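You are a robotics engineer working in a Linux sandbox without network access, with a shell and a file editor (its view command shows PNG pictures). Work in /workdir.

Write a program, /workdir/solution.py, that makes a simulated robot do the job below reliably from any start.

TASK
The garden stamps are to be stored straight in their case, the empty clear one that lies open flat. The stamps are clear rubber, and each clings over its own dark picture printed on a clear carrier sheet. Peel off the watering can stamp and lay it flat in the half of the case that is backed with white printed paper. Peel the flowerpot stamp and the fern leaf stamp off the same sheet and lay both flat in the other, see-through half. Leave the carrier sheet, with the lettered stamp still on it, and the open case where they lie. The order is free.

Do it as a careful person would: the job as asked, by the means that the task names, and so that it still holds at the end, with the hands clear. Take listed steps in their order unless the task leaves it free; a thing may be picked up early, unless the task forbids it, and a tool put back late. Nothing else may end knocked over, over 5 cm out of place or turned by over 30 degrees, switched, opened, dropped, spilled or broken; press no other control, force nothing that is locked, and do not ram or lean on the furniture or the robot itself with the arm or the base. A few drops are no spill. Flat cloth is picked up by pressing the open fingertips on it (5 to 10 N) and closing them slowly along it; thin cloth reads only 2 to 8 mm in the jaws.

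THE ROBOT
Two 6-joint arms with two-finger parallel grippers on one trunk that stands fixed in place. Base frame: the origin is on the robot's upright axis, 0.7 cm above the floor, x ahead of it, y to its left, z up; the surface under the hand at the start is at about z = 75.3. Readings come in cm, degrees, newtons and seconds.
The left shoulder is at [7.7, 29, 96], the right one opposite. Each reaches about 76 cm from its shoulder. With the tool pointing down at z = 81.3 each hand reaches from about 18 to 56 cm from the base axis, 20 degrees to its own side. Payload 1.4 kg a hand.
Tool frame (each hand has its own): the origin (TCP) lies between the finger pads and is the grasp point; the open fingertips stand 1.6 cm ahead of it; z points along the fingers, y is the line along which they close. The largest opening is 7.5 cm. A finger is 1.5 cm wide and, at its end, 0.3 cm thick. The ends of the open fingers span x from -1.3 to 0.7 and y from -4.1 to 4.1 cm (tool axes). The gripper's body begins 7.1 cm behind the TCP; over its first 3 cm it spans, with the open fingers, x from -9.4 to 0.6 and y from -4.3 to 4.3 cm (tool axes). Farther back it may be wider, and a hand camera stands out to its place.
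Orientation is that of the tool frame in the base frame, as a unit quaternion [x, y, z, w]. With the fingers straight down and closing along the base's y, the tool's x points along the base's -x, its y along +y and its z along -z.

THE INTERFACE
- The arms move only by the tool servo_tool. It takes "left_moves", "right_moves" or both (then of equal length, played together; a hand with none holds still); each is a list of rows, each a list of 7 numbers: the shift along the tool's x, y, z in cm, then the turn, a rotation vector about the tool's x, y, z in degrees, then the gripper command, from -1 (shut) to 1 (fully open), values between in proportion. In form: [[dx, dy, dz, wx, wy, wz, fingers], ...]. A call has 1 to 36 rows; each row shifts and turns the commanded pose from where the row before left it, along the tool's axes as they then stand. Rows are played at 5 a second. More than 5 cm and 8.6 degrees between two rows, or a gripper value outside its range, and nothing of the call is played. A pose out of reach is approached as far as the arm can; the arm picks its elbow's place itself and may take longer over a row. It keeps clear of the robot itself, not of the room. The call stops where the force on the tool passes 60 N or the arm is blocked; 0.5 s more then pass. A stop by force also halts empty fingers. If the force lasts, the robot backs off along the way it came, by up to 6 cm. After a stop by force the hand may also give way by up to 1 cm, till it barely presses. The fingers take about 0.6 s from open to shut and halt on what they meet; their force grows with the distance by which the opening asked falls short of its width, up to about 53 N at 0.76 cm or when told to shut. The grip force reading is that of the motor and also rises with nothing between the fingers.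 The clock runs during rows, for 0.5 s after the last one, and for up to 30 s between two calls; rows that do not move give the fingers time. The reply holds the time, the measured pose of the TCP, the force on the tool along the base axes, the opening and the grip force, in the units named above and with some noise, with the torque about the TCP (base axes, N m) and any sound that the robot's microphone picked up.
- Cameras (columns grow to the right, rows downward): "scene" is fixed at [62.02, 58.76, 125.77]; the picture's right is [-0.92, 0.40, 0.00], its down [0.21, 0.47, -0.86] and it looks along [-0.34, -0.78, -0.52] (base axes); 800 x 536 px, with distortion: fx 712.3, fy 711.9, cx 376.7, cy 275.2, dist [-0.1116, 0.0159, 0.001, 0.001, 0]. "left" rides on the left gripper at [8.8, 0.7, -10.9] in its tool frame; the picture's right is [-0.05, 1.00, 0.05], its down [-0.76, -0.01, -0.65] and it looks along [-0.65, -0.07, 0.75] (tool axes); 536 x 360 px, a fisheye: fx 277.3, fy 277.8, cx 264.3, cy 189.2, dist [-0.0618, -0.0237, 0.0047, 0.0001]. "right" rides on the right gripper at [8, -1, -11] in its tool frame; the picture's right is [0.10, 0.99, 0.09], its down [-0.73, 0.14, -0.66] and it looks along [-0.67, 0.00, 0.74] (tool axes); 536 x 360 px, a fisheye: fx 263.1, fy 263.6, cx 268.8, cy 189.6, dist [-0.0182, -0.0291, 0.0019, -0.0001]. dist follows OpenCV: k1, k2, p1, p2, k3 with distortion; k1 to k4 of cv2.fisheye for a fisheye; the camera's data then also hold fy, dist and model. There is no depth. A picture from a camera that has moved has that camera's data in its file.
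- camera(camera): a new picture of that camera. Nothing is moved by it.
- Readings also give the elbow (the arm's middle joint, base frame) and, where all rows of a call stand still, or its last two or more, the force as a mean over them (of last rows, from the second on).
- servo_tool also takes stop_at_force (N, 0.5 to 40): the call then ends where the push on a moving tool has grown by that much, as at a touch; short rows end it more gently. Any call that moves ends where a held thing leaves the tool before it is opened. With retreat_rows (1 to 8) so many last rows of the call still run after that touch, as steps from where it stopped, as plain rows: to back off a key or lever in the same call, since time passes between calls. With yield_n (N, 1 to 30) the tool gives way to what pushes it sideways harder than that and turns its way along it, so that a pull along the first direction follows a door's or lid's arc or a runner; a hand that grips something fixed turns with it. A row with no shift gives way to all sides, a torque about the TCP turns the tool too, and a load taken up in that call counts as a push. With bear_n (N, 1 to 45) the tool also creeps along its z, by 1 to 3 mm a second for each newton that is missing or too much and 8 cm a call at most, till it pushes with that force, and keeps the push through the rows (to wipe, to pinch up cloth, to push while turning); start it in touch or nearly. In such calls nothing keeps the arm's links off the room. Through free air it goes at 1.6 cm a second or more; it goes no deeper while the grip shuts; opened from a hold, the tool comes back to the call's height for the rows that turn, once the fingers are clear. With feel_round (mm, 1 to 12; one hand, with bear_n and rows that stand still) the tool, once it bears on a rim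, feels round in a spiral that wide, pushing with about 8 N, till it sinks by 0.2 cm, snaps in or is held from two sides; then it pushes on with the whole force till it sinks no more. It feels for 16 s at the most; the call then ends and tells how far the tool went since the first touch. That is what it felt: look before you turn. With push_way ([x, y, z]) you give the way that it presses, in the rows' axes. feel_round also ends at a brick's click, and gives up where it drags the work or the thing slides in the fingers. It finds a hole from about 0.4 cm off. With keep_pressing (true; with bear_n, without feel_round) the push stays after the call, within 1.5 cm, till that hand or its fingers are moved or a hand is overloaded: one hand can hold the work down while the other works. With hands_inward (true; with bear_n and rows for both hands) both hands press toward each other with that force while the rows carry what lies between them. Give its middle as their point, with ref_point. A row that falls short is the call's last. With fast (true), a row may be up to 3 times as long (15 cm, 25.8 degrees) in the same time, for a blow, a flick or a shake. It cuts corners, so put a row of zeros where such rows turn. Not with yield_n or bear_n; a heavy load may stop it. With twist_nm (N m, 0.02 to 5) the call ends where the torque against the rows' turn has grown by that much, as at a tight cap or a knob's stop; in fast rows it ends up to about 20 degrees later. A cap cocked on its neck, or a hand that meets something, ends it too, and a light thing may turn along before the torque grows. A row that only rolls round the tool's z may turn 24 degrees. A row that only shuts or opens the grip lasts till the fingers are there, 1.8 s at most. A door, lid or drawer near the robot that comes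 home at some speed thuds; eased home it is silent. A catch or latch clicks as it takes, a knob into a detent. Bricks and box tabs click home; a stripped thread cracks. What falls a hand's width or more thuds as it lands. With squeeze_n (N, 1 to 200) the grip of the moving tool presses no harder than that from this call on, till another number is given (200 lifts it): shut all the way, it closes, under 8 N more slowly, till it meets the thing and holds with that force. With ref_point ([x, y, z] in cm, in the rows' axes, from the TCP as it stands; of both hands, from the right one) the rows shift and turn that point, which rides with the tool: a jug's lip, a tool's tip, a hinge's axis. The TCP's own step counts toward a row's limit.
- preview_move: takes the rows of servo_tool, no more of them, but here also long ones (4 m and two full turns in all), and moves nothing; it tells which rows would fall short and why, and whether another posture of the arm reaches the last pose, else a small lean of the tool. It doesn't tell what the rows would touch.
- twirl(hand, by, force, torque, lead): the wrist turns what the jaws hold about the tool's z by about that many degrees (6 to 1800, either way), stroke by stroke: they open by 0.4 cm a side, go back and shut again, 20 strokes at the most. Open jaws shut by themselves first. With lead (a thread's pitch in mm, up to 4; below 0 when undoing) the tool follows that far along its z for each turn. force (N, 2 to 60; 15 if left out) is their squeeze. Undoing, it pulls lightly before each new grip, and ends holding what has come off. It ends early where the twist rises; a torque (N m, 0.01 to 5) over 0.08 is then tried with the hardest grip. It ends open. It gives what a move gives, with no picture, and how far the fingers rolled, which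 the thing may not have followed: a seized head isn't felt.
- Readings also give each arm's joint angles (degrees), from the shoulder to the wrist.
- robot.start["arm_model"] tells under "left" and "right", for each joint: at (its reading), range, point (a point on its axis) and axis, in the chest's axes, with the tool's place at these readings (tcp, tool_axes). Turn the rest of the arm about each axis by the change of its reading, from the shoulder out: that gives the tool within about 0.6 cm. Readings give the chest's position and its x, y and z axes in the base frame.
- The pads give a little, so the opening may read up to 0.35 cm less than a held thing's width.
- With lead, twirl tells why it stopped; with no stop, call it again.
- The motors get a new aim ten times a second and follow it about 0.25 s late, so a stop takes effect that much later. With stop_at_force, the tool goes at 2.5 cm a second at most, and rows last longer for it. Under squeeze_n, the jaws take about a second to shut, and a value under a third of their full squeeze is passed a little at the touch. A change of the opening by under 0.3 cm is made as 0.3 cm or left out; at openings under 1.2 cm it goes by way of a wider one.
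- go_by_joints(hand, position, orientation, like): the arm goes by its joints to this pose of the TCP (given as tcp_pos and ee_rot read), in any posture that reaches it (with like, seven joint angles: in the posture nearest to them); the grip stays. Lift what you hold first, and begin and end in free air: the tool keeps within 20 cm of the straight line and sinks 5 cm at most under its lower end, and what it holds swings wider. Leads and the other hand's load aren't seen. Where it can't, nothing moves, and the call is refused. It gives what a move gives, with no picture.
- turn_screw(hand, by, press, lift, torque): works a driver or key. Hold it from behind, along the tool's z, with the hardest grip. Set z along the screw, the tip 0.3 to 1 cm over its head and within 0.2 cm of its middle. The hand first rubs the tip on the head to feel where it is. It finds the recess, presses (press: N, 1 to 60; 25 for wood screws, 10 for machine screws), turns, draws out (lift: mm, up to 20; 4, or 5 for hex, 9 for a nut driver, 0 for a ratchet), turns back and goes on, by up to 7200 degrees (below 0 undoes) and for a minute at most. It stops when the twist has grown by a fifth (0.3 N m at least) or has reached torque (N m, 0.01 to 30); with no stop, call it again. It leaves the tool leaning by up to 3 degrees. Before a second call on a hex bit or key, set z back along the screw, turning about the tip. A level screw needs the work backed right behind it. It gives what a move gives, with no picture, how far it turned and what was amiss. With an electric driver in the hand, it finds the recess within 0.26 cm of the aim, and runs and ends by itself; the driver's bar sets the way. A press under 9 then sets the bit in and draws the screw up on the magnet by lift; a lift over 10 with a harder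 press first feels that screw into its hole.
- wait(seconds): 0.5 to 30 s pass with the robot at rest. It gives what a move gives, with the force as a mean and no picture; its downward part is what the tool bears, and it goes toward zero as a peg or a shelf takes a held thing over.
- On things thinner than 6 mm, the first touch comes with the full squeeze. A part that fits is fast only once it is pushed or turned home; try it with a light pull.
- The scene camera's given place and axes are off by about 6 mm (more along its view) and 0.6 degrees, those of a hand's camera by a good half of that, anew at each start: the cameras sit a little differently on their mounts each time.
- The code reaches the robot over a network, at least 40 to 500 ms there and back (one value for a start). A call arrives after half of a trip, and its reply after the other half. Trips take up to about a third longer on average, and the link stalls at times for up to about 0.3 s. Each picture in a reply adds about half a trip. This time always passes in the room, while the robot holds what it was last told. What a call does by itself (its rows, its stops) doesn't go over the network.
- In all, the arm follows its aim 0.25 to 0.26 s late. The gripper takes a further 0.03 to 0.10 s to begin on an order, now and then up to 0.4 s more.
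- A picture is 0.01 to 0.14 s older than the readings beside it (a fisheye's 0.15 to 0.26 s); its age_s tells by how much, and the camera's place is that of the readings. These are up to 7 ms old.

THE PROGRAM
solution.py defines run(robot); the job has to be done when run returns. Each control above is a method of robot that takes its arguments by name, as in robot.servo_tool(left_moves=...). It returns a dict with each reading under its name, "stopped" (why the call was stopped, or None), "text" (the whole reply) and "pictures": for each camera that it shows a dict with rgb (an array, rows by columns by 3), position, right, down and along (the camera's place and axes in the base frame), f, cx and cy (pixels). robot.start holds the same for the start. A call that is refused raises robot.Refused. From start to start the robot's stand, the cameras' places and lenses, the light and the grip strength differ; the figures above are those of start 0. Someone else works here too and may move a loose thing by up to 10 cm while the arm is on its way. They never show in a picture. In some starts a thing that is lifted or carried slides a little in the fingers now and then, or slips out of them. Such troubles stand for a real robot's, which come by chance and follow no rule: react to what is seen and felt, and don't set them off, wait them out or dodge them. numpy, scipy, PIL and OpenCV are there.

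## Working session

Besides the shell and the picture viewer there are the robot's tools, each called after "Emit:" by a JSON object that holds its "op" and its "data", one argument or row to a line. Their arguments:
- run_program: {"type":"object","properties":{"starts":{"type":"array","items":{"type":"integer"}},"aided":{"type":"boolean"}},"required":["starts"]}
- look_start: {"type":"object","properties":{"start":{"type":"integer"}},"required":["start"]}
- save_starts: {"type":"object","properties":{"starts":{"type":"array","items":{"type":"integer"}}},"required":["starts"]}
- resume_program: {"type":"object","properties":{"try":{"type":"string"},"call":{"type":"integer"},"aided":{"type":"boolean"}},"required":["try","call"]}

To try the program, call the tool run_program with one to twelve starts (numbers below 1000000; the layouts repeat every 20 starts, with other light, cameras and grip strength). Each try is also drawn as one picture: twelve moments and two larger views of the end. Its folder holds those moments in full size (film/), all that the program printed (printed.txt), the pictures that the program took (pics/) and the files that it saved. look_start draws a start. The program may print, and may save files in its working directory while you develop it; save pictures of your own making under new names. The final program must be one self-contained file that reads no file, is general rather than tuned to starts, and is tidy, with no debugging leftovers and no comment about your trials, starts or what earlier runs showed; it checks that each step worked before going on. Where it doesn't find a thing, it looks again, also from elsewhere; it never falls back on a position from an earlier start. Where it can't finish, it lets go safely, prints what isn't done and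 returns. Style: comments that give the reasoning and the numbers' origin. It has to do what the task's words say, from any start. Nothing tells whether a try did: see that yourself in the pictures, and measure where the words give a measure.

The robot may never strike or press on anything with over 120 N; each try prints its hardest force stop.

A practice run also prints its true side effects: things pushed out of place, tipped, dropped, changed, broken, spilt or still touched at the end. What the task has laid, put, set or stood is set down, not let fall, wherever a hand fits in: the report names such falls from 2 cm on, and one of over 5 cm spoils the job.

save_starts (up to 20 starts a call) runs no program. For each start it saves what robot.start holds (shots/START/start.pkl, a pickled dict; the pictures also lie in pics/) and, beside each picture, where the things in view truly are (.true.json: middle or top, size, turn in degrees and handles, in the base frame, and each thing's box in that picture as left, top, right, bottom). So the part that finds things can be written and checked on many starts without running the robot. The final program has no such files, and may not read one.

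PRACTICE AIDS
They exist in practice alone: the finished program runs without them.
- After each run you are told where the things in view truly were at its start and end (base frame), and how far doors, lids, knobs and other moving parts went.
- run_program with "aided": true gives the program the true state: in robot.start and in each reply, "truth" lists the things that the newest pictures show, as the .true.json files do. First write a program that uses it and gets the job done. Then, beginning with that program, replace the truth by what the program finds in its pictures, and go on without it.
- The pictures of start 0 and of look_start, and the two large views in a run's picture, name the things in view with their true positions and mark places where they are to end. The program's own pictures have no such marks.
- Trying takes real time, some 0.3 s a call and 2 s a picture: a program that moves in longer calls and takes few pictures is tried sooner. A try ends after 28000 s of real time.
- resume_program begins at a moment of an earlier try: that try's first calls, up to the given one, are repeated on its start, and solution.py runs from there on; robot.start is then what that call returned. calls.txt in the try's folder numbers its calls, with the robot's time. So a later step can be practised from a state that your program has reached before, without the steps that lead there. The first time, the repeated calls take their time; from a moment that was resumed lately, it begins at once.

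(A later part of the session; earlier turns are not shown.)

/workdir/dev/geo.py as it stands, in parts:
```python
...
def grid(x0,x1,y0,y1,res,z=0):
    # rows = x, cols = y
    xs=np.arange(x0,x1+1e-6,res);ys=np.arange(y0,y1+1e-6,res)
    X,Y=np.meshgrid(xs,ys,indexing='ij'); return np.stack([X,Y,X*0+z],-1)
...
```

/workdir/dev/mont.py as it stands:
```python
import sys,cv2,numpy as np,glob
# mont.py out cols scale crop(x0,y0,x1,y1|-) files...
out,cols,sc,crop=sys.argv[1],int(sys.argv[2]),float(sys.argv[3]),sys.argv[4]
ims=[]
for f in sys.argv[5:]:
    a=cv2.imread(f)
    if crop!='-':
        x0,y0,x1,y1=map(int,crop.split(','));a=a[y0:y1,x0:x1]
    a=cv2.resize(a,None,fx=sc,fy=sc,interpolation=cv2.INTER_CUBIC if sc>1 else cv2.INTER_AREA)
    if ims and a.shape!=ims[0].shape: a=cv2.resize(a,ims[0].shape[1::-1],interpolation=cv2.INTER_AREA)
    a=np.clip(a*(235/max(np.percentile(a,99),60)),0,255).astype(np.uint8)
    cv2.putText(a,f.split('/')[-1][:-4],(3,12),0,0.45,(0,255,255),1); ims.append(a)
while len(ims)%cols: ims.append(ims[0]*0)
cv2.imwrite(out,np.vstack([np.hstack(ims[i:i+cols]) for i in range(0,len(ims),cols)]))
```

Emit:
{"op": "run_program", "data": {
  "starts": [5,15,28,25,19,11],
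  "aided": true
}}

```text
start 5: the program ran to its end; ended at 76 s after 50 calls; force stops 0; side effects: none; picture: runs/004_start5/film.png
truly, at the start (base frame, cm): watering can stamp middle [44.5, 0.4, 76.2], turned -5.0 degrees; garden stamp case cover tray top [27.0, 3.9, 76.1], turned -95.0 degrees; flowerpot stamp middle [41.6, -10.2, 76.2], turned -5.0 degrees; garden stamp case base tray top [25.6, -10.9, 76.1], turned -95.0 degrees; fern stamp middle [45.9, -9.2, 76.2], turned -5.0 degrees; garden stamp case middle [25.6, -11.0, 76.2], turned -95.0 degrees; watering can stamp sheet middle [44.3, -4.6, 76.0], turned -5.0 degrees; thank-you stamp middle [44.3, -4.0, 76.2], turned -5.0 degrees; garden stamp case spine middle [26.3, -3.4, 75.9], turned to 90.0 degrees (shut 0.0, open 90.0); garden stamp case sleeve middle [27.0, 4.1, 75.9], turned to -0.0 degrees (shut 0.0, open 5.0); garden stamp case lid middle [27.1, 4.5, 76.1], turned to 90.0 degrees (shut 0.0, open 90.0); tea stamp case spine middle [59.6, -32.2, 77.2], turned to -0.0 degrees (shut 0.0, open 90.0); desk mat middle [61.5, -6.2, 75.9], turned -95.0 degrees; cardstock sheet middle [53.5, 35.2, 75.9], its own corners [[44.9, 42.1, 75.9], [44.1, 29.4, 75.9], [62.2, 28.3, 75.9], [62.9, 41.0, 75.9]], 100% lying open; tea stamp case sleeve middle [59.0, -38.8, 77.9], turned to -0.0 degrees (shut 0.0, open 5.0); tea stamp case lid middle [58.9, -39.3, 77.7], turned to -0.0 degrees (shut 0.0, open 90.0)
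truly, at the end (base frame, cm): watering can stamp middle [44.4, 0.3, 76.2], turned -6.0 degrees; garden stamp case cover tray top [27.0, 3.9, 76.1], turned -95.0 degrees; flowerpot stamp middle [41.4, -10.2, 76.2], turned -6.0 degrees; garden stamp case base tray top [25.6, -10.9, 76.1], turned -95.0 degrees; fern stamp middle [45.8, -9.2, 76.2], turned -6.0 degrees; thank-you stamp middle [44.2, -4.1, 76.2], turned -6.0 degrees; watering can stamp sheet middle [44.1, -4.7, 76.0], turned -6.0 degrees; garden stamp case spine middle [26.3, -3.4, 75.9], turned to 90.0 degrees (shut 0.0, open 90.0); garden stamp case sleeve middle [27.0, 4.1, 75.9], turned to -0.0 degrees (shut 0.0, open 5.0); garden stamp case lid middle [27.1, 4.5, 76.1], turned to 90.0 degrees (shut 0.0, open 90.0); garden stamp case middle [25.6, -11.0, 76.2], turned -95.0 degrees; desk mat middle [61.5, -6.2, 75.9], turned -95.0 degrees; cardstock sheet middle [51.6, 19.8, 75.9], its own corners [[43.6, 27.4, 75.9], [41.7, 14.8, 75.9], [59.6, 12.2, 75.9], [61.5, 24.8, 75.9]], 100% lying open; large saying stamp middle [54.2, -39.9, 76.9], turned -95.0 degrees; moth stamp middle [66.2, -13.0, 76.2], turned -97.0 degrees; tea stamp case spine middle [59.6, -32.2, 77.2], turned to -0.0 degrees (shut 0.0, open 90.0)
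truly, parts that move: garden stamp case spine turns from 0 (shut) to 90 (open) degrees: 90 at the start, 90 to 90 on the way, 90 at the end; garden stamp case sleeve turns from 0 (shut) to 5 (open) degrees: -0 at the start, -0 to -0 on the way, -0 at the end; garden stamp case lid turns from 0 (shut) to 90 (open) degrees: 90 at the start, 90 to 90 on the way, 90 at the end; tea stamp case spine turns from 0 (shut) to 90 (open) degrees: -0 at the start, -0 to -0 on the way, -0 at the end; tea stamp case sleeve turns from 0 (shut) to 5 (open) degrees: -0 at the start, -0 to -0 on the way, -0 at the end; tea stamp case lid turns from 0 (shut) to 90 (open) degrees: -0 at the start, -0 to -0 on the way, -0 at the end

start 15: the program ran to its end; ended at 66 s after 50 calls; force stops 0; side effects: none; picture: runs/004_start15/film.png
truly, at the start (base frame, cm): watering can stamp middle [46.1, -0.2, 76.3], turned 4.0 degrees; garden stamp case cover tray top [28.2, 0.4, 76.2], turned -86.0 degrees; flowerpot stamp middle [45.0, -11.1, 76.3], turned 4.0 degrees; garden stamp case base tray top [29.4, -14.5, 76.2], turned -86.0 degrees; fern stamp middle [49.1, -9.3, 76.3], turned 4.0 degrees; garden stamp case lid middle [28.2, 1.0, 76.2], turned to 90.0 degrees (shut 0.0, open 90.0); garden stamp case sleeve middle [28.2, 0.5, 76.0], turned to -0.0 degrees (shut 0.0, open 5.0); garden stamp case middle [29.4, -14.6, 76.3], turned -86.0 degrees; garden stamp case spine middle [28.8, -7.0, 76.1], turned to 90.0 degrees (shut 0.0, open 90.0); cardstock sheet middle [49.8, 20.2, 76.0], its own corners [[40.6, 26.3, 76.0], [40.9, 13.6, 76.0], [59.0, 14.0, 76.0], [58.7, 26.7, 76.0]], 100% lying open; thank-you stamp middle [46.7, -4.5, 76.3], turned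 4.0 degrees; watering can stamp sheet middle [46.7, -5.1, 76.2], turned 4.0 degrees; tea stamp case spine middle [66.5, -29.7, 77.3], turned to -0.0 degrees (shut 0.0, open 90.0); tea stamp case sleeve middle [67.0, -36.4, 78.0], turned to -0.0 degrees (shut 0.0, open 5.0); tea stamp case lid middle [67.0, -36.9, 77.8], turned to -0.0 degrees (shut 0.0, open 90.0); tea stamp case middle [67.0, -36.5, 76.9], turned -86.0 degrees
truly, at the end (base frame, cm): watering can stamp middle [46.1, -0.2, 76.3], turned 4.0 degrees; garden stamp case cover tray top [28.2, 0.4, 76.2], turned -86.0 degrees; flowerpot stamp middle [45.0, -11.1, 76.3], turned 4.0 degrees; garden stamp case base tray top [29.4, -14.5, 76.2], turned -86.0 degrees; fern stamp middle [49.1, -9.3, 76.3], turned 4.0 degrees; thank-you stamp middle [46.7, -4.5, 76.3], turned 4.0 degrees; watering can stamp sheet middle [46.7, -5.1, 76.2], turned 4.0 degrees; garden stamp case lid middle [28.2, 1.0, 76.2], turned to 90.0 degrees (shut 0.0, open 90.0); garden stamp case sleeve middle [28.2, 0.5, 76.0], turned to -0.0 degrees (shut 0.0, open 5.0); garden stamp case spine middle [28.8, -7.0, 76.1], turned to 90.0 degrees (shut 0.0, open 90.0); garden stamp case middle [29.4, -14.6, 76.3], turned -86.0 degrees; cardstock sheet middle [49.8, 20.2, 76.0], its own corners [[40.6, 26.3, 76.0], [40.9, 13.6, 76.0], [59.0, 14.0, 76.0], [58.7, 26.7, 76.0]], 100% lying open; desk mat middle [64.0, -3.8, 76.0], turned -86.0 degrees; moth stamp middle [69.8, -9.7, 76.3], turned -88.0 degrees; cardstock sheet middle [49.1, 35.7, 76.0], its own corners [[39.4, 41.0, 76.0], [40.8, 28.3, 76.0], [58.8, 30.4, 76.0], [57.4, 43.0, 76.0]], 100% lying open; daisy stamp sheet middle [74.6, -9.5, 76.2], turned -88.0 degrees
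truly, parts that move: garden stamp case lid turns from 0 (shut) to 90 (open) degrees: 90 at the start, 90 to 90 on the way, 90 at the end; garden stamp case sleeve turns from 0 (shut) to 5 (open) degrees: -0 at the start, -0 to -0 on the way, -0 at the end; garden stamp case spine turns from 0 (shut) to 90 (open) degrees: 90 at the start, 90 to 90 on the way, 90 at the end; tea stamp case spine turns from 0 (shut) to 90 (open) degrees: -0 at the start, -0 to -0 on the way, -0 at the end; tea stamp case sleeve turns from 0 (shut) to 5 (open) degrees: -0 at the start, -0 to -0 on the way, -0 at the end; tea stamp case lid turns from 0 (shut) to 90 (open) degrees: -0 at the start, -0 to -0 on the way, -0 at the end; leaf stamp case spine turns from 0 (shut) to 90 (open) degrees: 0 at the start, 0 to 0 on the way, 0 at the end; snowflake stamp case spine turns from 0 (shut) to 90 (open) degrees: 0 at the start, 0 to 0 on the way, 0 at the end

start 28: the program ran to its end; ended at 81 s after 50 calls; force stops 0; side effects: none; picture: runs/004_start28/film.png
truly, at the start (base frame, cm): watering can stamp middle [44.1, 6.1, 75.8], turned 1.0 degrees; garden stamp case cover tray top [26.4, 7.7, 75.8], turned -89.0 degrees; flowerpot stamp middle [42.3, -4.8, 75.8], turned 1.0 degrees; garden stamp case base tray top [26.6, -7.2, 75.8], turned -89.0 degrees; fern stamp middle [46.6, -3.3, 75.8], turned 1.0 degrees; garden stamp case middle [26.6, -7.3, 75.8], turned -89.0 degrees; garden stamp case spine middle [26.5, 0.3, 75.6], turned to 90.0 degrees (shut 0.0, open 90.0); watering can stamp sheet middle [44.5, 1.1, 75.7], turned 1.0 degrees; thank-you stamp middle [44.5, 1.7, 75.8], turned 1.0 degrees; cardstock sheet middle [49.5, 41.6, 75.5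], its own corners [[40.1, 47.6, 75.5], [40.7, 34.9, 75.5], [58.8, 35.7, 75.5], [58.2, 48.4, 75.5]], 100% lying open; tea stamp case spine middle [62.6, -24.7, 76.8], turned to -0.0 degrees (shut 0.0, open 90.0); tea stamp case sleeve middle [62.7, -31.4, 77.5], turned to -0.0 degrees (shut 0.0, open 5.0); garden stamp case sleeve middle [26.4, 7.9, 75.5], turned to -0.0 degrees (shut 0.0, open 5.0); tea stamp case lid middle [62.7, -31.9, 77.3], turned to -0.0 degrees (shut 0.0, open 90.0); garden stamp case lid middle [26.4, 8.4, 75.7], turned to 90.0 degrees (shut 0.0, open 90.0); tea stamp case middle [62.7, -31.5, 76.4], turned -89.0 degrees
truly, at the end (base frame, cm): watering can stamp middle [44.2, 6.1, 75.9], turned 1.0 degrees; garden stamp case cover tray top [26.4, 7.7, 75.8], turned -89.0 degrees; flowerpot stamp middle [42.4, -4.7, 75.9], turned 1.0 degrees; garden stamp case base tray top [26.6, -7.2, 75.8], turned -89.0 degrees; fern stamp middle [46.6, -3.3, 75.9], turned 1.0 degrees; thank-you stamp middle [44.5, 1.7, 75.9], turned 1.0 degrees; watering can stamp sheet middle [44.5, 1.1, 75.7], turned 1.0 degrees; garden stamp case spine middle [26.5, 0.3, 75.6], turned to 90.0 degrees (shut 0.0, open 90.0); garden stamp case sleeve middle [26.4, 7.9, 75.5], turned to -0.0 degrees (shut 0.0, open 5.0); garden stamp case lid middle [26.4, 8.4, 75.7], turned to 90.0 degrees (shut 0.0, open 90.0); garden stamp case middle [26.6, -7.3, 75.8], turned -89.0 degrees; desk mat middle [61.8, 1.3, 75.6], turned -89.0 degrees; cardstock sheet middle [49.1, 26.1, 75.5], its own corners [[40.4, 32.8, 75.5], [39.9, 20.2, 75.5], [57.9, 19.4, 75.5], [58.4, 32.1, 75.5]], 100% lying open; moth stamp middle [67.2, -5.0, 75.8], turned -91.0 degrees; best-wishes stamp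 middle [71.9, -5.1, 75.8], turned -91.0 degrees; daisy stamp sheet middle [72.1, -5.1, 75.7], turned -91.0 degrees
truly, parts that move: garden stamp case spine turns from 0 (shut) to 90 (open) degrees: 90 at the start, 90 to 90 on the way, 90 at the end; tea stamp case spine turns from 0 (shut) to 90 (open) degrees: -0 at the start, -0 to -0 on the way, -0 at the end; tea stamp case sleeve turns from 0 (shut) to 5 (open) degrees: -0 at the start, -0 to -0 on the way, -0 at the end; garden stamp case sleeve turns from 0 (shut) to 5 (open) degrees: -0 at the start, -0 to -0 on the way, -0 at the end; tea stamp case lid turns from 0 (shut) to 90 (open) degrees: -0 at the start, -0 to -0 on the way, -0 at the end; garden stamp case lid turns from 0 (shut) to 90 (open) degrees: 90 at the start, 90 to 90 on the way, 90 at the end

start 25: the program ran to its end; ended at 70 s after 50 calls; force stops 0; side effects: none; picture: runs/004_start25/film.png
truly, at the start (base frame, cm): watering can stamp middle [44.5, 0.4, 76.2], turned -5.0 degrees; garden stamp case cover tray top [27.0, 3.9, 76.1], turned -95.0 degrees; flowerpot stamp middle [41.6, -10.2, 76.2], turned -5.0 degrees; garden stamp case base tray top [25.6, -10.9, 76.1], turned -95.0 degrees; fern stamp middle [45.9, -9.2, 76.2], turned -5.0 degrees; garden stamp case lid middle [27.1, 4.5, 76.1], turned to 90.0 degrees (shut 0.0, open 90.0); garden stamp case sleeve middle [27.0, 4.1, 75.9], turned to -0.0 degrees (shut 0.0, open 5.0); garden stamp case middle [25.6, -11.0, 76.2], turned -95.0 degrees; cardstock sheet middle [51.6, 19.8, 75.9], its own corners [[43.6, 27.4, 75.9], [41.7, 14.8, 75.9], [59.6, 12.2, 75.9], [61.5, 24.8, 75.9]], 100% lying open; watering can stamp sheet middle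 [44.3, -4.6, 76.0], turned -5.0 degrees; thank-you stamp middle [44.3, -4.0, 76.2], turned -5.0 degrees; garden stamp case spine middle [26.3, -3.4, 75.9], turned to 90.0 degrees (shut 0.0, open 90.0); tea stamp case spine middle [59.6, -32.2, 77.2], turned to -0.0 degrees (shut 0.0, open 90.0); cardstock sheet middle [53.5, 35.2, 75.9], its own corners [[44.9, 42.1, 75.9], [44.1, 29.4, 75.9], [62.2, 28.3, 75.9], [62.9, 41.0, 75.9]], 100% lying open; desk mat middle [61.5, -6.2, 75.9], turned -95.0 degrees; tea stamp case sleeve middle [59.0, -38.8, 77.9], turned to -0.0 degrees (shut 0.0, open 5.0)
truly, at the end (base frame, cm): watering can stamp middle [44.4, 0.4, 76.2], turned -6.0 degrees; garden stamp case cover tray top [27.0, 3.9, 76.1], turned -95.0 degrees; flowerpot stamp middle [41.5, -10.2, 76.2], turned -6.0 degrees; garden stamp case base tray top [25.6, -10.9, 76.1], turned -95.0 degrees; fern stamp middle [45.8, -9.2, 76.2], turned -6.0 degrees; thank-you stamp middle [44.3, -4.0, 76.2], turned -6.0 degrees; watering can stamp sheet middle [44.2, -4.6, 76.0], turned -6.0 degrees; garden stamp case spine middle [26.3, -3.4, 75.9], turned to 90.0 degrees (shut 0.0, open 90.0); garden stamp case sleeve middle [27.0, 4.1, 75.9], turned to -0.0 degrees (shut 0.0, open 5.0); garden stamp case lid middle [27.1, 4.5, 76.1], turned to 90.0 degrees (shut 0.0, open 90.0); garden stamp case middle [25.6, -11.0, 76.2], turned -95.0 degrees; desk mat middle [61.5, -6.2, 75.9], turned -95.0 degrees; cardstock sheet middle [51.6, 19.8, 75.9], its own corners [[43.6, 27.4, 75.9], [41.7, 14.8, 75.9], [59.6, 12.2, 75.9], [61.5, 24.8, 75.9]], 100% lying open; large saying stamp middle [54.2, -39.9, 76.9], turned -95.0 degrees; moth stamp middle [66.2, -13.0, 76.2], turned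 -97.0 degrees; tea stamp case spine middle [59.6, -32.2, 77.2], turned to -0.0 degrees (shut 0.0, open 90.0)
truly, parts that move: garden stamp case lid turns from 0 (shut) to 90 (open) degrees: 90 at the start, 90 to 90 on the way, 90 at the end; garden stamp case sleeve turns from 0 (shut) to 5 (open) degrees: -0 at the start, -0 to -0 on the way, -0 at the end; garden stamp case spine turns from 0 (shut) to 90 (open) degrees: 90 at the start, 90 to 90 on the way, 90 at the end; tea stamp case spine turns from 0 (shut) to 90 (open) degrees: -0 at the start, -0 to -0 on the way, -0 at the end; tea stamp case sleeve turns from 0 (shut) to 5 (open) degrees: -0 at the start, -0 to -0 on the way, -0 at the end; tea stamp case lid turns from 0 (shut) to 90 (open) degrees: -0 at the start, -0 to -0 on the way, -0 at the end

start 19: the program ran to its end; ended at 74 s after 42 calls; force stops 0; side effects: none; picture: runs/004_start19/film.png
truly, at the start (base frame, cm): watering can stamp middle [47.6, 2.4, 77.1], turned 6.0 degrees; garden stamp case cover tray top [29.8, 2.6, 77.1], turned -84.0 degrees; flowerpot stamp middle [46.7, -8.6, 77.1], turned 6.0 degrees; garden stamp case base tray top [31.2, -12.3, 77.1], turned -84.0 degrees; fern stamp middle [50.8, -6.7, 77.1], turned 6.0 degrees; garden stamp case middle [31.2, -12.4, 77.1], turned -84.0 degrees; garden stamp case spine middle [30.5, -4.8, 76.9], turned to 90.0 degrees (shut 0.0, open 90.0); watering can stamp sheet middle [48.4, -2.6, 77.0], turned 6.0 degrees; garden stamp case sleeve middle [29.8, 2.7, 76.8], turned to -0.0 degrees (shut 0.0, open 5.0); garden stamp case lid middle [29.7, 3.2, 77.0], turned to 90.0 degrees (shut 0.0, open 90.0); thank-you stamp middle [48.3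, -2.0, 77.1], turned 6.0 degrees; cardstock sheet middle [49.9, 38.3, 76.8], its own corners [[40.1, 43.4, 76.8], [41.7, 30.8, 76.8], [59.7, 33.2, 76.8], [58.0, 45.8, 76.8]], 100% lying open; cardstock sheet middle [50.9, 22.8, 76.8], its own corners [[41.6, 28.7, 76.8], [42.1, 16.1, 76.8], [60.2, 16.9, 76.8], [59.6, 29.6, 76.8]], 100% lying open; tea stamp case spine middle [68.6, -26.7, 78.1], turned to -0.0 degrees (shut 0.0, open 90.0); tea stamp case sleeve middle [69.3, -33.4, 78.8], turned to -0.0 degrees (shut 0.0, open 5.0); tea stamp case lid middle [69.3, -33.8, 78.6], turned to -0.0 degrees (shut 0.0, open 90.0)
truly, at the end (base frame, cm): watering can stamp middle [47.6, 2.4, 77.2], turned 6.0 degrees; garden stamp case cover tray top [29.8, 2.6, 77.1], turned -84.0 degrees; flowerpot stamp middle [46.7, -8.6, 77.2], turned 6.0 degrees; garden stamp case base tray top [31.2, -12.3, 77.1], turned -84.0 degrees; fern stamp middle [50.8, -6.7, 77.2], turned 6.0 degrees; thank-you stamp middle [48.3, -2.0, 77.2], turned 6.0 degrees; watering can stamp sheet middle [48.4, -2.6, 77.0], turned 6.0 degrees; garden stamp case lid middle [29.7, 3.2, 77.0], turned to 90.0 degrees (shut 0.0, open 90.0); garden stamp case sleeve middle [29.8, 2.7, 76.8], turned to -0.0 degrees (shut 0.0, open 5.0); garden stamp case spine middle [30.5, -4.8, 76.9], turned to 90.0 degrees (shut 0.0, open 90.0); garden stamp case middle [31.2, -12.4, 77.1], turned -84.0 degrees; cardstock sheet middle [50.9, 22.8, 76.8], its own corners [[41.6, 28.7, 76.8], [42.1, 16.1, 76.8], [60.2, 16.9, 76.8], [59.6, 29.6, 76.8]], 100% lying open; desk mat middle [65.6, -0.9, 76.9], turned -84.0 degrees; moth stamp middle [71.5, -6.6, 77.1], turned -86.0 degrees; daisy stamp sheet middle [76.4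, -6.3, 77.0], turned -86.0 degrees; tea stamp case spine middle [68.6, -26.7, 78.1], turned to -0.0 degrees (shut 0.0, open 90.0)
truly, parts that move: garden stamp case spine turns from 0 (shut) to 90 (open) degrees: 90 at the start, 90 to 90 on the way, 90 at the end; garden stamp case sleeve turns from 0 (shut) to 5 (open) degrees: -0 at the start, -0 to -0 on the way, -0 at the end; garden stamp case lid turns from 0 (shut) to 90 (open) degrees: 90 at the start, 90 to 90 on the way, 90 at the end; tea stamp case spine turns from 0 (shut) to 90 (open) degrees: -0 at the start, -0 to -0 on the way, -0 at the end; tea stamp case sleeve turns from 0 (shut) to 5 (open) degrees: -0 at the start, -0 to -0 on the way, -0 at the end; tea stamp case lid turns from 0 (shut) to 90 (open) degrees: -0 at the start, -0 to -0 on the way, -0 at the end; leaf stamp case spine turns from 0 (shut) to 90 (open) degrees: 0 at the start, 0 to 0 on the way, 0 at the end; butterfly stamp case spine turns from 0 (shut) to 90 (open) degrees: 0 at the start, 0 to 0 on the way, 0 at the end

start 11: the program ran to its end; ended at 57 s after 42 calls; force stops 0; side effects: none; picture: runs/004_start11/film.png
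truly, at the start (base frame, cm): watering can stamp middle [48.3, 5.2, 77.3], turned 6.0 degrees; garden stamp case cover tray top [30.5, 5.2, 77.3], turned -84.0 degrees; flowerpot stamp middle [47.5, -5.8, 77.4], turned 6.0 degrees; garden stamp case base tray top [32.0, -9.6, 77.3], turned -84.0 degrees; fern stamp middle [51.6, -3.9, 77.4], turned 6.0 degrees; garden stamp case lid middle [30.4, 5.8, 77.2], turned to 90.0 degrees (shut 0.0, open 90.0); garden stamp case sleeve middle [30.5, 5.3, 77.0], turned to -0.0 degrees (shut 0.0, open 5.0); garden stamp case spine middle [31.3, -2.2, 77.1], turned to 90.0 degrees (shut 0.0, open 90.0); garden stamp case middle [32.1, -9.8, 77.3], turned -84.0 degrees; thank-you stamp middle [49.0, 0.8, 77.3], turned 6.0 degrees; watering can stamp sheet middle [49.1, 0.2, 77.2], turned 6.0 degrees; cardstock sheet middle [51.4, 25.6, 77.0], its own corners [[42.1, 31.5, 77.0], [42.7, 18.8, 77.0], [60.8, 19.8, 77.0], [60.1, 32.4, 77.0]], 100% lying open; desk mat middle [66.3, 2.1, 77.1], turned -84.0 degrees; cardstock sheet middle [50.3, 41.1, 77.0], its own corners [[40.4, 46.1, 77.0], [42.2, 33.5, 77.0], [60.1, 36.1, 77.0], [58.4, 48.6, 77.0]], 100% lying open
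truly, at the end (base frame, cm): watering can stamp middle [48.3, 5.2, 77.4], turned 6.0 degrees; garden stamp case cover tray top [30.5, 5.2, 77.3], turned -84.0 degrees; flowerpot stamp middle [47.5, -5.8, 77.4], turned 6.0 degrees; garden stamp case base tray top [32.0, -9.6, 77.3], turned -84.0 degrees; fern stamp middle [51.6, -3.9, 77.4], turned 6.0 degrees; thank-you stamp middle [49.0, 0.8, 77.4], turned 6.0 degrees; watering can stamp sheet middle [49.1, 0.2, 77.2], turned 6.0 degrees; garden stamp case spine middle [31.3, -2.2, 77.1], turned to 90.0 degrees (shut 0.0, open 90.0); garden stamp case lid middle [30.4, 5.8, 77.2], turned to 90.0 degrees (shut 0.0, open 90.0); garden stamp case sleeve middle [30.5, 5.3, 77.0], turned to -0.0 degrees (shut 0.0, open 5.0); garden stamp case middle [32.1, -9.8, 77.3], turned -84.0 degrees; desk mat middle [66.3, 2.1, 77.1], turned -84.0 degrees; cardstock sheet middle [51.4, 25.6, 77.0], its own corners [[42.1, 31.5, 77.0], [42.7, 18.8, 77.0], [60.8, 19.8, 77.0], [60.1, 32.4, 77.0]], 100% lying open; moth stamp middle [72.3, -3.7, 77.3], turned -86.0 degrees; daisy stamp sheet middle [77.1, -3.3, 77.2], turned -86.0 degrees; tea stamp case spine middle [69.5, -23.8, 78.3], turned to -0.0 degrees (shut 0.0, open 90.0)
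truly, parts that move: garden stamp case lid turns from 0 (shut) to 90 (open) degrees: 90 at the start, 90 to 90 on the way, 90 at the end; garden stamp case sleeve turns from 0 (shut) to 5 (open) degrees: -0 at the start, -0 to -0 on the way, -0 at the end; garden stamp case spine turns from 0 (shut) to 90 (open) degrees: 90 at the start, 90 to 90 on the way, 90 at the end; butterfly stamp case spine turns from 0 (shut) to 90 (open) degrees: 0 at the start, 0 to 0 on the way, 0 at the end; snowflake stamp case spine turns from 0 (shut) to 90 (open) degrees: 0 at the start, 0 to 0 on the way, 0 at the end; leaf stamp case spine turns from 0 (shut) to 90 (open) degrees: 0 at the start, 0 to 0 on the way, 0 at the end; tea stamp case spine turns from 0 (shut) to 90 (open) degrees: -0 at the start, -0 to -0 on the way, -0 at the end
```

```bash
cd /workdir/dev; cat > tpl2.py <<'E'
from geo import *
from scipy.optimize import least_squares
ref=np.load('ref1.npy'); G=grid(-5,5,-9.2,9.2,.025); X,Y=G[...,0],G[...,1]
# signed distance primitives (negative inside)
def box(x,y,hx,hy): return np.maximum(abs(x)-hx,abs(y)-hy)
def oval(x,y,a,b,deg):
    c,s=np.cos(np.radians(deg)),np.sin(np.radians(deg))
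    return (np.hypot((x*c+y*s)/a,(y*c-x*s)/b)-1)*b
def bar(x,y,x0,y0,x1,y1,r):
    dx,dy=x1-x0,y1-y0; t=np.clip(((x-x0)*dx+(y-y0)*dy)/(dx*dx+dy*dy),0,1)
    return np.hypot(x-x0-t*dx,y-y0-t*dy)-r
def pot(q):
    x,y=X-q[0],Y-q[1]
    return np.minimum(box(x,y-q[2],q[3]+q[4]*y,q[5]),box(x,y-1.09,q[6],q[7]))
def fern(q):
    x,y=X-q[0],Y-q[1]
    return np.min([oval(abs(x)-q[2],y-q[3]-q[4]*i,q[5],q[6],q[7]*100) for i in range(6)]+[oval(x,y-2.1,q[8],q[9],90),bar(x,y,0,-2.5,0,2,q[10])],0)
def can(q):
    x,y=X-q[0],Y-q[1]
    heart=oval(abs(x)-q[2],y-q[3],q[4],q[5],q[6]*100)
    body=np.max([box(x,y,q[7],q[8]),q[9]-abs(y-q[10]),q[9]-abs(y-q[11]),-heart],0)
    handle=np.maximum(abs(np.hypot(x-q[12],y-q[13])-q[14])-q[15],x+q[7])
    return np.min([body,handle,bar(x,y,q[16],q[17],q[18],q[19],q[20]),oval(x-q[18],y-q[19],q[21],q[22],q[23]*100)],0)
def ink(d): return cv2.GaussianBlur(np.clip(.5-d/.04,0,1).astype(np.float32),(0,0),2.4)
tot=0
for f,q0 in((pot,[-2.2,-5.8,-.34,1.12,.17,1.02,1.44,.29]),(fern,[2.05,-4.4,.52,-1.85,.705,.52,.24,.33,.55,.26,.03]),(can,[-.9,5.03,.25,.05,.55,.33,.6,1.43,1.52,.06,-1.09,.98,-1.43,.07,.87,.11,1.35,-.85,3.25,1.38,.17,.5,.22,-.48])):
    m=f(q0)<.35
    o=least_squares(lambda q:((1-q[-1]*ink(f(q)))-ref)[m],q0+[.6],diff_step=1e-3); print(f.__name__,o.x.round(3).tolist(),o.fun.std())
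    tot=tot+o.x[-1]*ink(f(o.x))
cv2.imwrite('m.png',np.clip(np.vstack([(1-tot)*190,128+300*(ref-1+tot)]),0,255).astype(np.uint8))
E
python3 tpl2.py; cd ..; python3 dev/mont.py dev/m2.png 3 1.5 120,40,420,240 $(ls runs/004_start25/pics/*_right.png | sed -n '2,4p;6p;8,9p')
```

```text
pot [-2.204, -5.826, -0.318, 1.12, 0.171, 1.033, 1.436, 0.294, 0.565] 0.020272035127692118
fern [2.053, -4.428, 0.492, -1.824, 0.698, 0.525, 0.245, 0.351, 0.529, 0.252, 0.033, 0.564] 0.03250845252416845
can [-0.895, 5.004, 0.119, 0.032, 0.584, 0.358, 0.441, 1.445, 1.531, 0.041, -1.063, 0.992, -1.4, 0.101, 0.885, 0.107, 1.183, -0.924, 3.246, 1.363, 0.187, 0.52, 0.222, -0.413, 0.577] 0.026066636478250183
```

View /workdir/dev/m.png

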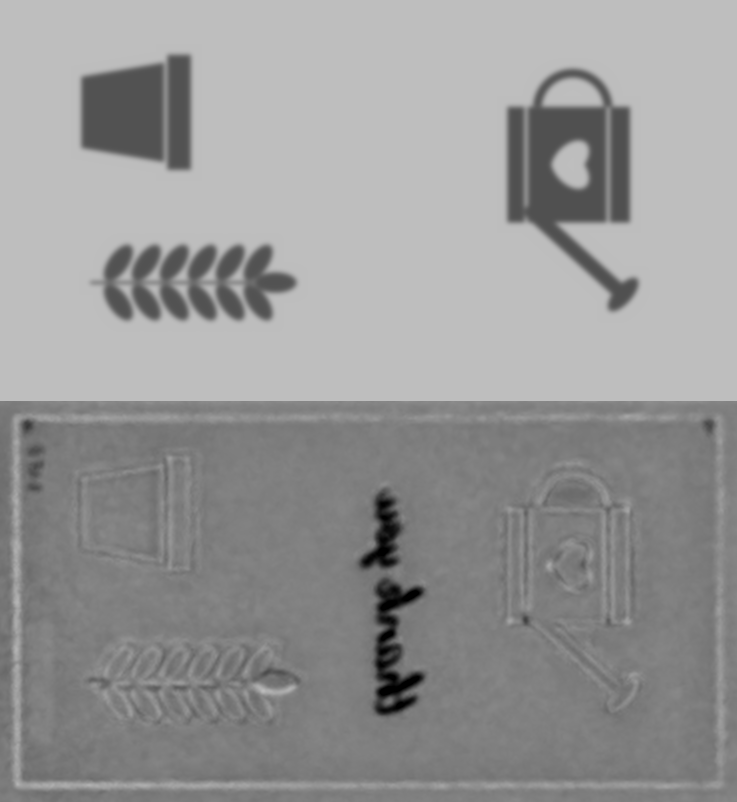

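View /workdir/dev/m2.png

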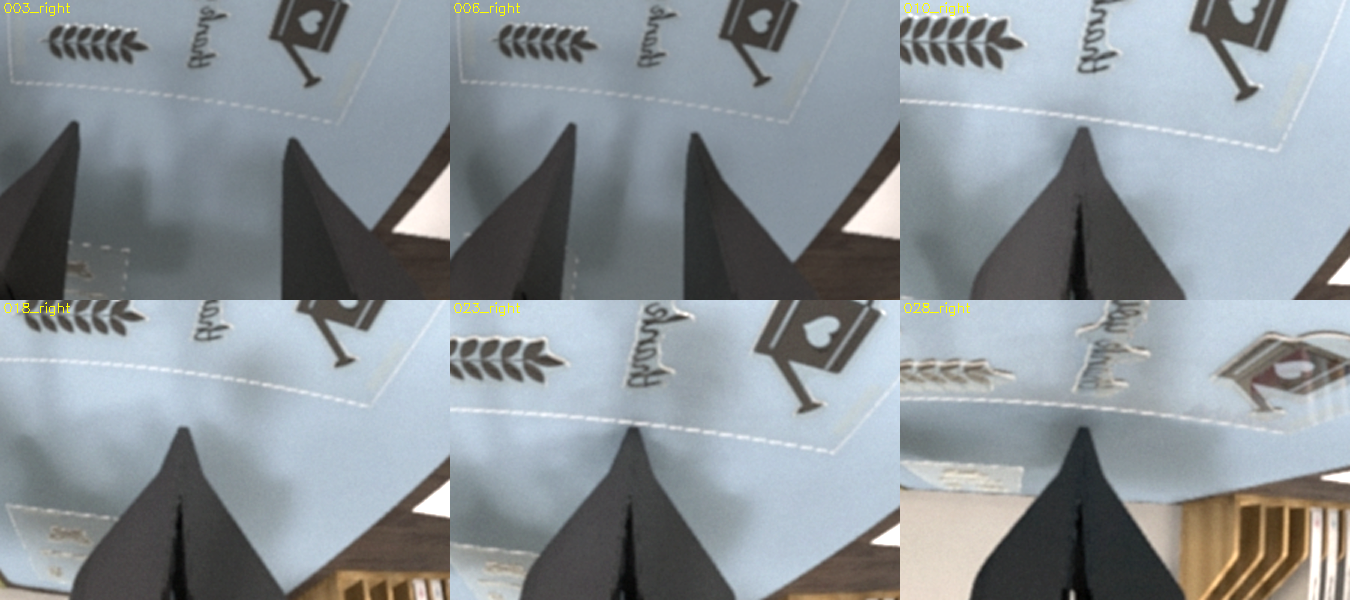

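```bash
cd /workdir/dev; cat > v1.py <<'E'
import cv2
import numpy as np
from scipy.optimize import least_squares
from scipy.spatial.transform import Rotation

def turn(vector):
    return Rotation.from_rotvec(vector, degrees=True).as_matrix()
def turn_vector(matrix):
    return Rotation.from_matrix(matrix).as_rotvec(degrees=True)
def pose(position=(0, 0, 0), rotation=np.eye(3)):
    result = np.eye(4)
    result[:3, :3], result[:3, 3] = rotation, position
    return result
def apply(frame, points):
    return np.asarray(points) @ frame[:3, :3].T + frame[:3, 3]
inv = np.linalg.inv
def blur(image, sigma):
    return cv2.GaussianBlur(np.float32(image), (0, 0), sigma)
def grid(half_x, half_y, step):
    nx, ny = round(half_x / step), round(half_y / step)
    x, y = np.mgrid[-nx:nx + 1, -ny:ny + 1] * step
    return np.dstack([x, y, 0 * x])

def box(x, y, half_x, half_y):
    return np.maximum(abs(x) - half_x, abs(y) - half_y)
def oval(x, y, long, short, degrees):
    c, s = np.cos(np.radians(degrees)), np.sin(np.radians(degrees))
    return (np.hypot((x * c + y * s) / long, (y * c - x * s) / short) - 1) * short
def stroke(x, y, x0, y0, x1, y1, radius):
    dx, dy = x1 - x0, y1 - y0
    t = np.clip(((x - x0) * dx + (y - y0) * dy) / (dx * dx + dy * dy), 0, 1)
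    return np.hypot(x - x0 - t * dx, y - y0 - t * dy) - radius
def pot_print(x, y):
    return np.minimum(box(x, y + 0.32, 1.12 + 0.17 * y, 1.03), box(x, y - 1.09, 1.44, 0.29))
def fern_print(x, y):
    leaves = [oval(abs(x) - 0.49, y + 1.83 - 0.7 * i, 0.525, 0.245, 35) for i in range(6)]
    return np.min(leaves + [oval(x, y - 2.1, 0.53, 0.25, 90)], axis=0)
def can_print(x, y):
    heart = oval(abs(x) - 0.12, y - 0.03, 0.58, 0.36, 44)
    body = np.max([box(x, y, 1.44, 1.53), 0.04 - abs(y + 1.06), 0.04 - abs(y - 0.99), -heart], axis=0)
    handle = np.maximum(abs(np.hypot(x + 1.4, y - 0.1) - 0.885) - 0.107, x + 1.44)
    spout = stroke(x, y, 1.18, -0.92, 3.25, 1.36, 0.19)
    return np.min([body, handle, spout, oval(x - 3.25, y - 1.36, 0.52, 0.22, -41)], axis=0)
PRINTS = {'pot': (pot_print, (-2.2, -5.83)), 'fern': (fern_print, (2.05, -4.43)), 'can': (can_print, (-0.9, 5.0))}
STEP = 0.025
def sheet_layers():
    g = grid(6.5, 10.5, STEP); x, y = g[..., 0], g[..., 1]
    shapes = [f(x - c[0], y - c[1]) for f, c in PRINTS.values()]
    edge = abs(box(x, y, 4.6, 8.8))
    shade = sum(-0.85 * (d < 0) for d in shapes) + 0.25 * (edge < 0.05)
    zone = np.zeros(x.shape, np.uint8)
    zone[edge < 0.3] = 4
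    for i, d in enumerate(shapes):
        zone[cv2.dilate(np.uint8(d < 0), np.ones((49, 49))) > 0] = i + 1
    known = (box(x, y, 4.9, 9.1) < 0) & (box(x, y - 0.6, 3.1, 1.1) > 0)
    return blur(shade, 1.5), zone, np.uint8(known)
SHADE, ZONE, KNOWN = sheet_layers()

NIB = np.array([0.6, 0.0, 1.6])
class View:
    ray_cache = {}
    def __init__(self, picture):
        self.picture = picture
        self.rgb = np.float32(picture['rgb'])
        self.grey = self.rgb.mean(axis=2)
        axes = np.array([picture['right'], picture['down'], picture['along']]).T
        self.pose = pose(picture['position'], Rotation.from_matrix(axes).as_matrix())
        self.fisheye = picture['model'] == 'fisheye'
        self.dist = np.float64(picture['dist'])
        self.focal = np.array([picture['f'], picture['fy']]); self.centre = np.array([picture['cx'], picture['cy']])
        key = (*self.focal, *self.centre)
        if key not in View.ray_cache:
            rows, cols = self.grey.shape
            uv = (np.dstack(np.meshgrid(np.arange(cols), np.arange(rows))) - self.centre) / self.focal
            undo = cv2.fisheye.undistortPoints if self.fisheye else cv2.undistortPoints
            flat = undo(uv.reshape(-1, 1, 2), np.eye(3), self.dist).reshape(rows, cols, 2)
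            View.ray_cache[key] = np.float32(np.dstack([flat, np.ones((rows, cols))]))
        self.rays = View.ray_cache[key]
        self.free = np.ones(self.grey.shape, np.uint8)
        if self.fisheye:
            rows, cols = self.grey.shape
            self.free = cv2.circle(0 * self.free, tuple(int(c) for c in self.centre), cols // 2 - 15, 1, -1)
    def pixels(self, points, camera):
        x, y, z = np.moveaxis(apply(inv(camera), points), -1, 0)
        k = self.dist
        r = np.hypot(x, y) + 1e-9
        angle = np.arctan2(r, z)
        if self.fisheye:
            a = np.minimum(angle, 1.3)
            s = a * np.polyval([*k[::-1], 1], a * a) / r
            u, v = x * s, y * s
        else:
            s = np.tan(np.minimum(angle, 0.9)) / r
            x, y = x * s, y * s
            r2 = x * x + y * y
            s = np.polyval([k[4], k[1], k[0], 1], r2)
            u = x * s + 2 * k[2] * x * y + k[3] * (r2 + 2 * x * x)
            v = y * s + 2 * k[3] * x * y + k[2] * (r2 + 2 * y * y)
        return np.stack([u, v], axis=-1) * self.focal + self.centre
    def sample(self, image, points, camera):
        return cv2.remap(image, np.float32(self.pixels(points, camera)), None, cv2.INTER_LINEAR)
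    def hide(self, corners, camera):
        corners = np.asarray(corners, float)
        pts = (corners[:, None] + corners[None]).reshape(-1, 3) / 2
        cv2.fillConvexPoly(self.free, cv2.convexHull(np.int32(self.pixels(pts, camera))), 0)

def finger_blocks(width, margin):
    # sections: z, x near, x far, thickness  (from the nib)
    S = [(margin, 0, -1.2, 0.25), (-2.4, 0, -2.6, 0.6), (-6.5, 0, -6.5, 2.4), (-8.7, 0, -10, 2.4)]
    for side in (1, -1):
        for pair in zip(S, S[1:]):
            yield [(x, side * (width / 2 + y), z) for z, a, b, t in pair for x in (a + margin, b - margin) for y in (-margin, t + margin)]
    yield [(x, y, z) for x in (0.3, -10.5) for y in (-5, 5) for z in (-8, -12)]

def fit_sheet(view, camera, scales=(6, 3, 1.2), lean_weight=0.0):
    """camera: pose in sheet frame"""
    log = np.log(view.grey + 4)
    start = camera
    for sigma in scales:
        outline = view.pixels(grid(5.5, 9.9, 1.1).reshape(-1, 3), camera)
        (u0, v0), (u1, v1) = np.maximum(outline.min(axis=0), 0).astype(int), np.maximum(outline.max(axis=0), 0).astype(int)
        window = np.s_[v0:v1, u0:u1]
        if min(log[window].shape) < 12: return camera, 0.0, None
        for it in range(8):
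            rays = view.rays[window] @ np.float32(camera[:3, :3].T)
            hits = np.float32(camera[:3, 3]) + rays * np.float32(camera[2, 3] / np.maximum(-rays[..., 2:], 0.02))
            at = hits[..., 1::-1] / np.float32(STEP) + np.float32(SHADE.shape[::-1]) // 2
            valid = cv2.remap(KNOWN, at, None, cv2.INTER_NEAREST) * view.free[window]
            zone = cv2.remap(ZONE, at, None, cv2.INTER_NEAREST) * valid
            near, wide = blur(valid, sigma) + 1e-4, blur(valid, 3 * sigma) + 1e-4
            def band(image): return blur(image * valid, sigma) / near - blur(image * valid, 3 * sigma) / wide
            model = band(blur(cv2.remap(SHADE, at, None, cv2.INTER_LINEAR), 0.7))
            use = (zone > 0) & ((zone < 4) | (sigma < 2))
            if use.sum() < 300: return camera, 0.0, None
            seen, drawn, z, P = band(log[window])[use], model[use], zone[use], np.float64(hits[use])
            gain = np.clip(np.bincount(z, seen * drawn) / (np.bincount(z, drawn * drawn) + 1e-6), 0.3, 2)[z]
            slope = np.stack(np.gradient(model)[::-1], axis=-1)[use] * gain[:, None]
            here = view.pixels(P, camera)
            J = np.stack([((here - view.pixels(P, pose(d[:3], turn(d[3:])) @ camera)) * slope).sum(axis=1) / 0.01 for d in 0.01 * np.eye(6)], axis=1)
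            r = seen - gain * drawn
            w = 1 / (1 + (r / (0.04 if sigma < 2 else 0.1)) ** 2) / (4 * np.pi * sigma ** 2 * max(np.mean(r * r), 0.02 ** 2))
            prior = np.diag([0.1, 0.1, 0.1, lean_weight + 0.05, lean_weight + 0.05, 0.01])
            off = camera @ inv(start)
            H = J.T @ (J * w[:, None]) + prior
            d = np.linalg.solve(H, J.T @ (w * r) - prior @ np.r_[off[:3, 3], turn_vector(off[:3, :3])])
            camera = pose(d[:3], turn(d[3:])) @ camera
            if abs(d * [5, 5, 5, 1, 1, 1]).max() < 0.02 * sigma ** 2: break
    k = z < 4
    match = float(seen[k] @ (gain * drawn)[k] / (np.linalg.norm(seen[k]) * np.linalg.norm((gain * drawn)[k]) + 1e-9))
    return camera, match, np.linalg.inv(H)

def search_sheet(view, camera, reach, yaws, scales=(1,)):
    """camera: pose in a level frame on the desk. returns candidates (score, camera in sheet frame)"""
    step = 0.25; found = []
    g = grid(reach + 8, reach + 8, step); t = grid(8.5, 8.5, step)
    soft = blur(SHADE, 10)
    for scale in scales:
        cam = camera.copy(); cam[2, 3] *= scale
        top = np.log(view.sample(blur(view.grey, 1), g, cam) + 4)
        valid = view.sample(np.float32(view.free), g, cam) > 0.99
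        dark = top - cv2.morphologyEx(top, cv2.MORPH_CLOSE, np.ones((15, 15)))
        dark = blur(np.maximum(dark, -0.9) * valid, 1)
        for yaw in yaws:
            p = t @ turn([0, 0, yaw])
            at = np.float32(p[..., 1::-1] / STEP + np.array(SHADE.shape[::-1]) // 2)
            m = np.float32(box(p[..., 0], p[..., 1], 4.4, 8.2) < 0) * cv2.remap(KNOWN, at, None, cv2.INTER_NEAREST)
            T = cv2.remap(soft, at, None, cv2.INTER_LINEAR); T = (T - (T * m).sum() / m.sum()) * m
            s1, s2 = cv2.filter2D(dark, -1, m), cv2.filter2D(dark * dark, -1, m)
            score = cv2.filter2D(dark, -1, T) / np.sqrt((s2 - s1 * s1 / m.sum() + 0.003 * m.sum()) * (T * T).sum())
            i = np.unravel_index(score.argmax(), score.shape)
            found.append((float(score[i]), inv(pose(g[i], turn([0, 0, yaw]))) @ cam))
    return sorted(found, key=lambda f: -f[0])
E
cat > fing.py <<'E'
from v1 import *
import pickle,glob
from scipy.ndimage import map_coordinates
np.set_printoptions(precision=2,suppress=True,linewidth=200)
D=[]
for f in sorted(glob.glob('../runs/004_*/log.pkl')):
    L=pickle.load(open(f,'rb'))
    for h in('right','left'):
        vs=[]
        for tag,c,p,st,T in L:
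            if c==h and tag in('survey','survey4','shut'):
                v=View(p); tool=pose(st[h+'_tcp_pos'],Rotation.from_quat(st[h+'_ee_rot']).as_matrix())@pose(NIB)
                vs.append((v,inv(tool)@v.pose,st[h+'_gripper_width']))
        D.append((f,h,vs))
def wedge(q,w,side):
    return np.array([(x,side*(w/2+y),z) for z,a,b,t in((0,0,q[0],q[1]),(-2.4,q[5],q[2],q[3])) for x in(a,b) for y in(q[4],t)])
def dist(v,cam,q,w,side,uv):
    P=v.pixels(wedge(q,w,side),cam); H=P[cv2.convexHull(np.float32(P),returnPoints=False)[:,0]]
    e=np.roll(H,-1,0)-H; n=np.c_[e[:,1],-e[:,0]]/np.linalg.norm(e,axis=1)[:,None]
    return (uv@n.T-(H*n).sum(1)).max(-1)
def sil(v,cam,q,w,uv):
    return blur64(np.clip(.5-dist(v,cam,q,w,1,uv),0,1)+np.clip(.5-dist(v,cam,q,w,-1,uv),0,1))
def blur64(a): return cv2.GaussianBlur(np.minimum(a,1),(0,0),.9)
q0=np.array([-1.2,.25,-2.4,.55,0,0]); W=[]; X=[]
for f,h,vs in D:
    ws=[];A=[];B=[]
    for v,cam,w in vs:
        for side in((1,-1) if w>1 else (1,)):
            tip=np.array([0,side*w/2,0]); c=v.pixels(tip,cam); u,vv=np.int32(c.round())
            uv=np.dstack(np.meshgrid(np.arange(u-16,u+17),np.arange(vv-8,vv+22)))
            T=np.float32(-sil(v,cam,q0,w,uv)); r=cv2.matchTemplate(v.grey[vv-28:vv+42,u-36:u+37],T,cv2.TM_CCOEFF_NORMED); _,sc,_,l=cv2.minMaxLoc(r); d=np.array(l)-20
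            uv=uv+d; ws.append((v,cam,w,uv,v.grey[uv[...,1],uv[...,0]])); A.append((v,cam,tip,c+d))
    x=least_squares(lambda x:np.concatenate([v.pixels(t,pose(x)@cam)-c for v,cam,t,c in A]),np.zeros(3)); print(f,h,x.x,x.fun.std().round(2),round(sc,2))
    W.append(ws);X.append(x.x)
def res(p,ims=None):
    out=[]
    for ws,x in zip(W,p[6:].reshape(-1,3)):
        for v,cam,w,uv,g in ws:
            s=sil(v,pose(x)@cam,p[:6],w,uv).ravel(); a=uv.reshape(-1,2)-uv.mean((0,1))
            A=np.c_[s,1-s,(1-s)[:,None]*a]; k=np.linalg.lstsq(A,g.ravel(),rcond=None)[0]; out.append((A@k-g.ravel())/(k[1]-k[0]))
            if ims is not None: ims.append(np.vstack([g/k[1]*200,128+400*out[-1].reshape(g.shape)]))
    return np.concatenate(out+[[p[5]*10]])
o=least_squares(res,np.r_[q0,np.ravel(X)],loss='soft_l1',f_scale=.1,max_nfev=15); print(o.x[:6].round(3).tolist(),o.x[6:].reshape(-1,3).T,o.x[6:].reshape(-1,3).mean(0),o.fun.std())
ims=[];res(o.x,ims); cv2.imwrite('m.png',cv2.resize(np.clip(np.vstack([np.hstack(ims[i:i+15]) for i in range(0,60,15)]),0,255).astype(np.uint8),None,fx=2.5,fy=2.5))
pickle.dump({(f,h):x for (f,h,_),x in zip(D,o.x[6:].reshape(-1,3))},open('fx.pkl','wb'))
E
time python3 fing.py
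```

```text
../runs/004_start11/log.pkl right [-0.46 -0.29  1.02] 1.45 0.85
../runs/004_start11/log.pkl left [ 0.06 -0.05 -0.32] 0.84 0.96
../runs/004_start15/log.pkl right [ 0.31  0.06 -0.01] 0.69 0.93
../runs/004_start15/log.pkl left [-0.55 -0.18  0.95] 0.61 0.97
../runs/004_start19/log.pkl right [ 0.59  0.02 -0.5 ] 3.55 0.87
../runs/004_start19/log.pkl left [ 0.23 -0.06 -0.17] 0.47 0.95
../runs/004_start25/log.pkl right [-0.47  0.46  0.32] 0.77 0.95
../runs/004_start25/log.pkl left [-0.63  0.11  0.26] 1.7 0.9
../runs/004_start28/log.pkl right [ 0.25 -0.01 -0.04] 0.38 0.95
../runs/004_start28/log.pkl left [ 0.08 -0.22  0.52] 0.68 0.98
../runs/004_start5/log.pkl right [-0.47  0.09  0.82] 0.8 0.96
../runs/004_start5/log.pkl left [ 0.1  -0.12  0.29] 1.76 0.92
[-1.198, 0.233, -2.141, 0.56, 0.012, 0.199] [[-0.39  0.13  0.37 -0.44  0.46  0.24 -0.38 -0.57  0.33  0.14 -0.38  0.09]
 [-0.28 -0.05  0.06 -0.17  0.03 -0.06  0.46  0.11 -0.01 -0.21  0.08 -0.09]
 [ 0.99 -0.41 -0.04  0.85 -0.49 -0.18  0.27  0.28 -0.11  0.5   0.73  0.45]] [-0.03 -0.01  0.24] 0.1370140395654168
real	0m14.868s
user	0m17.393s
sys	0m0.292s
```

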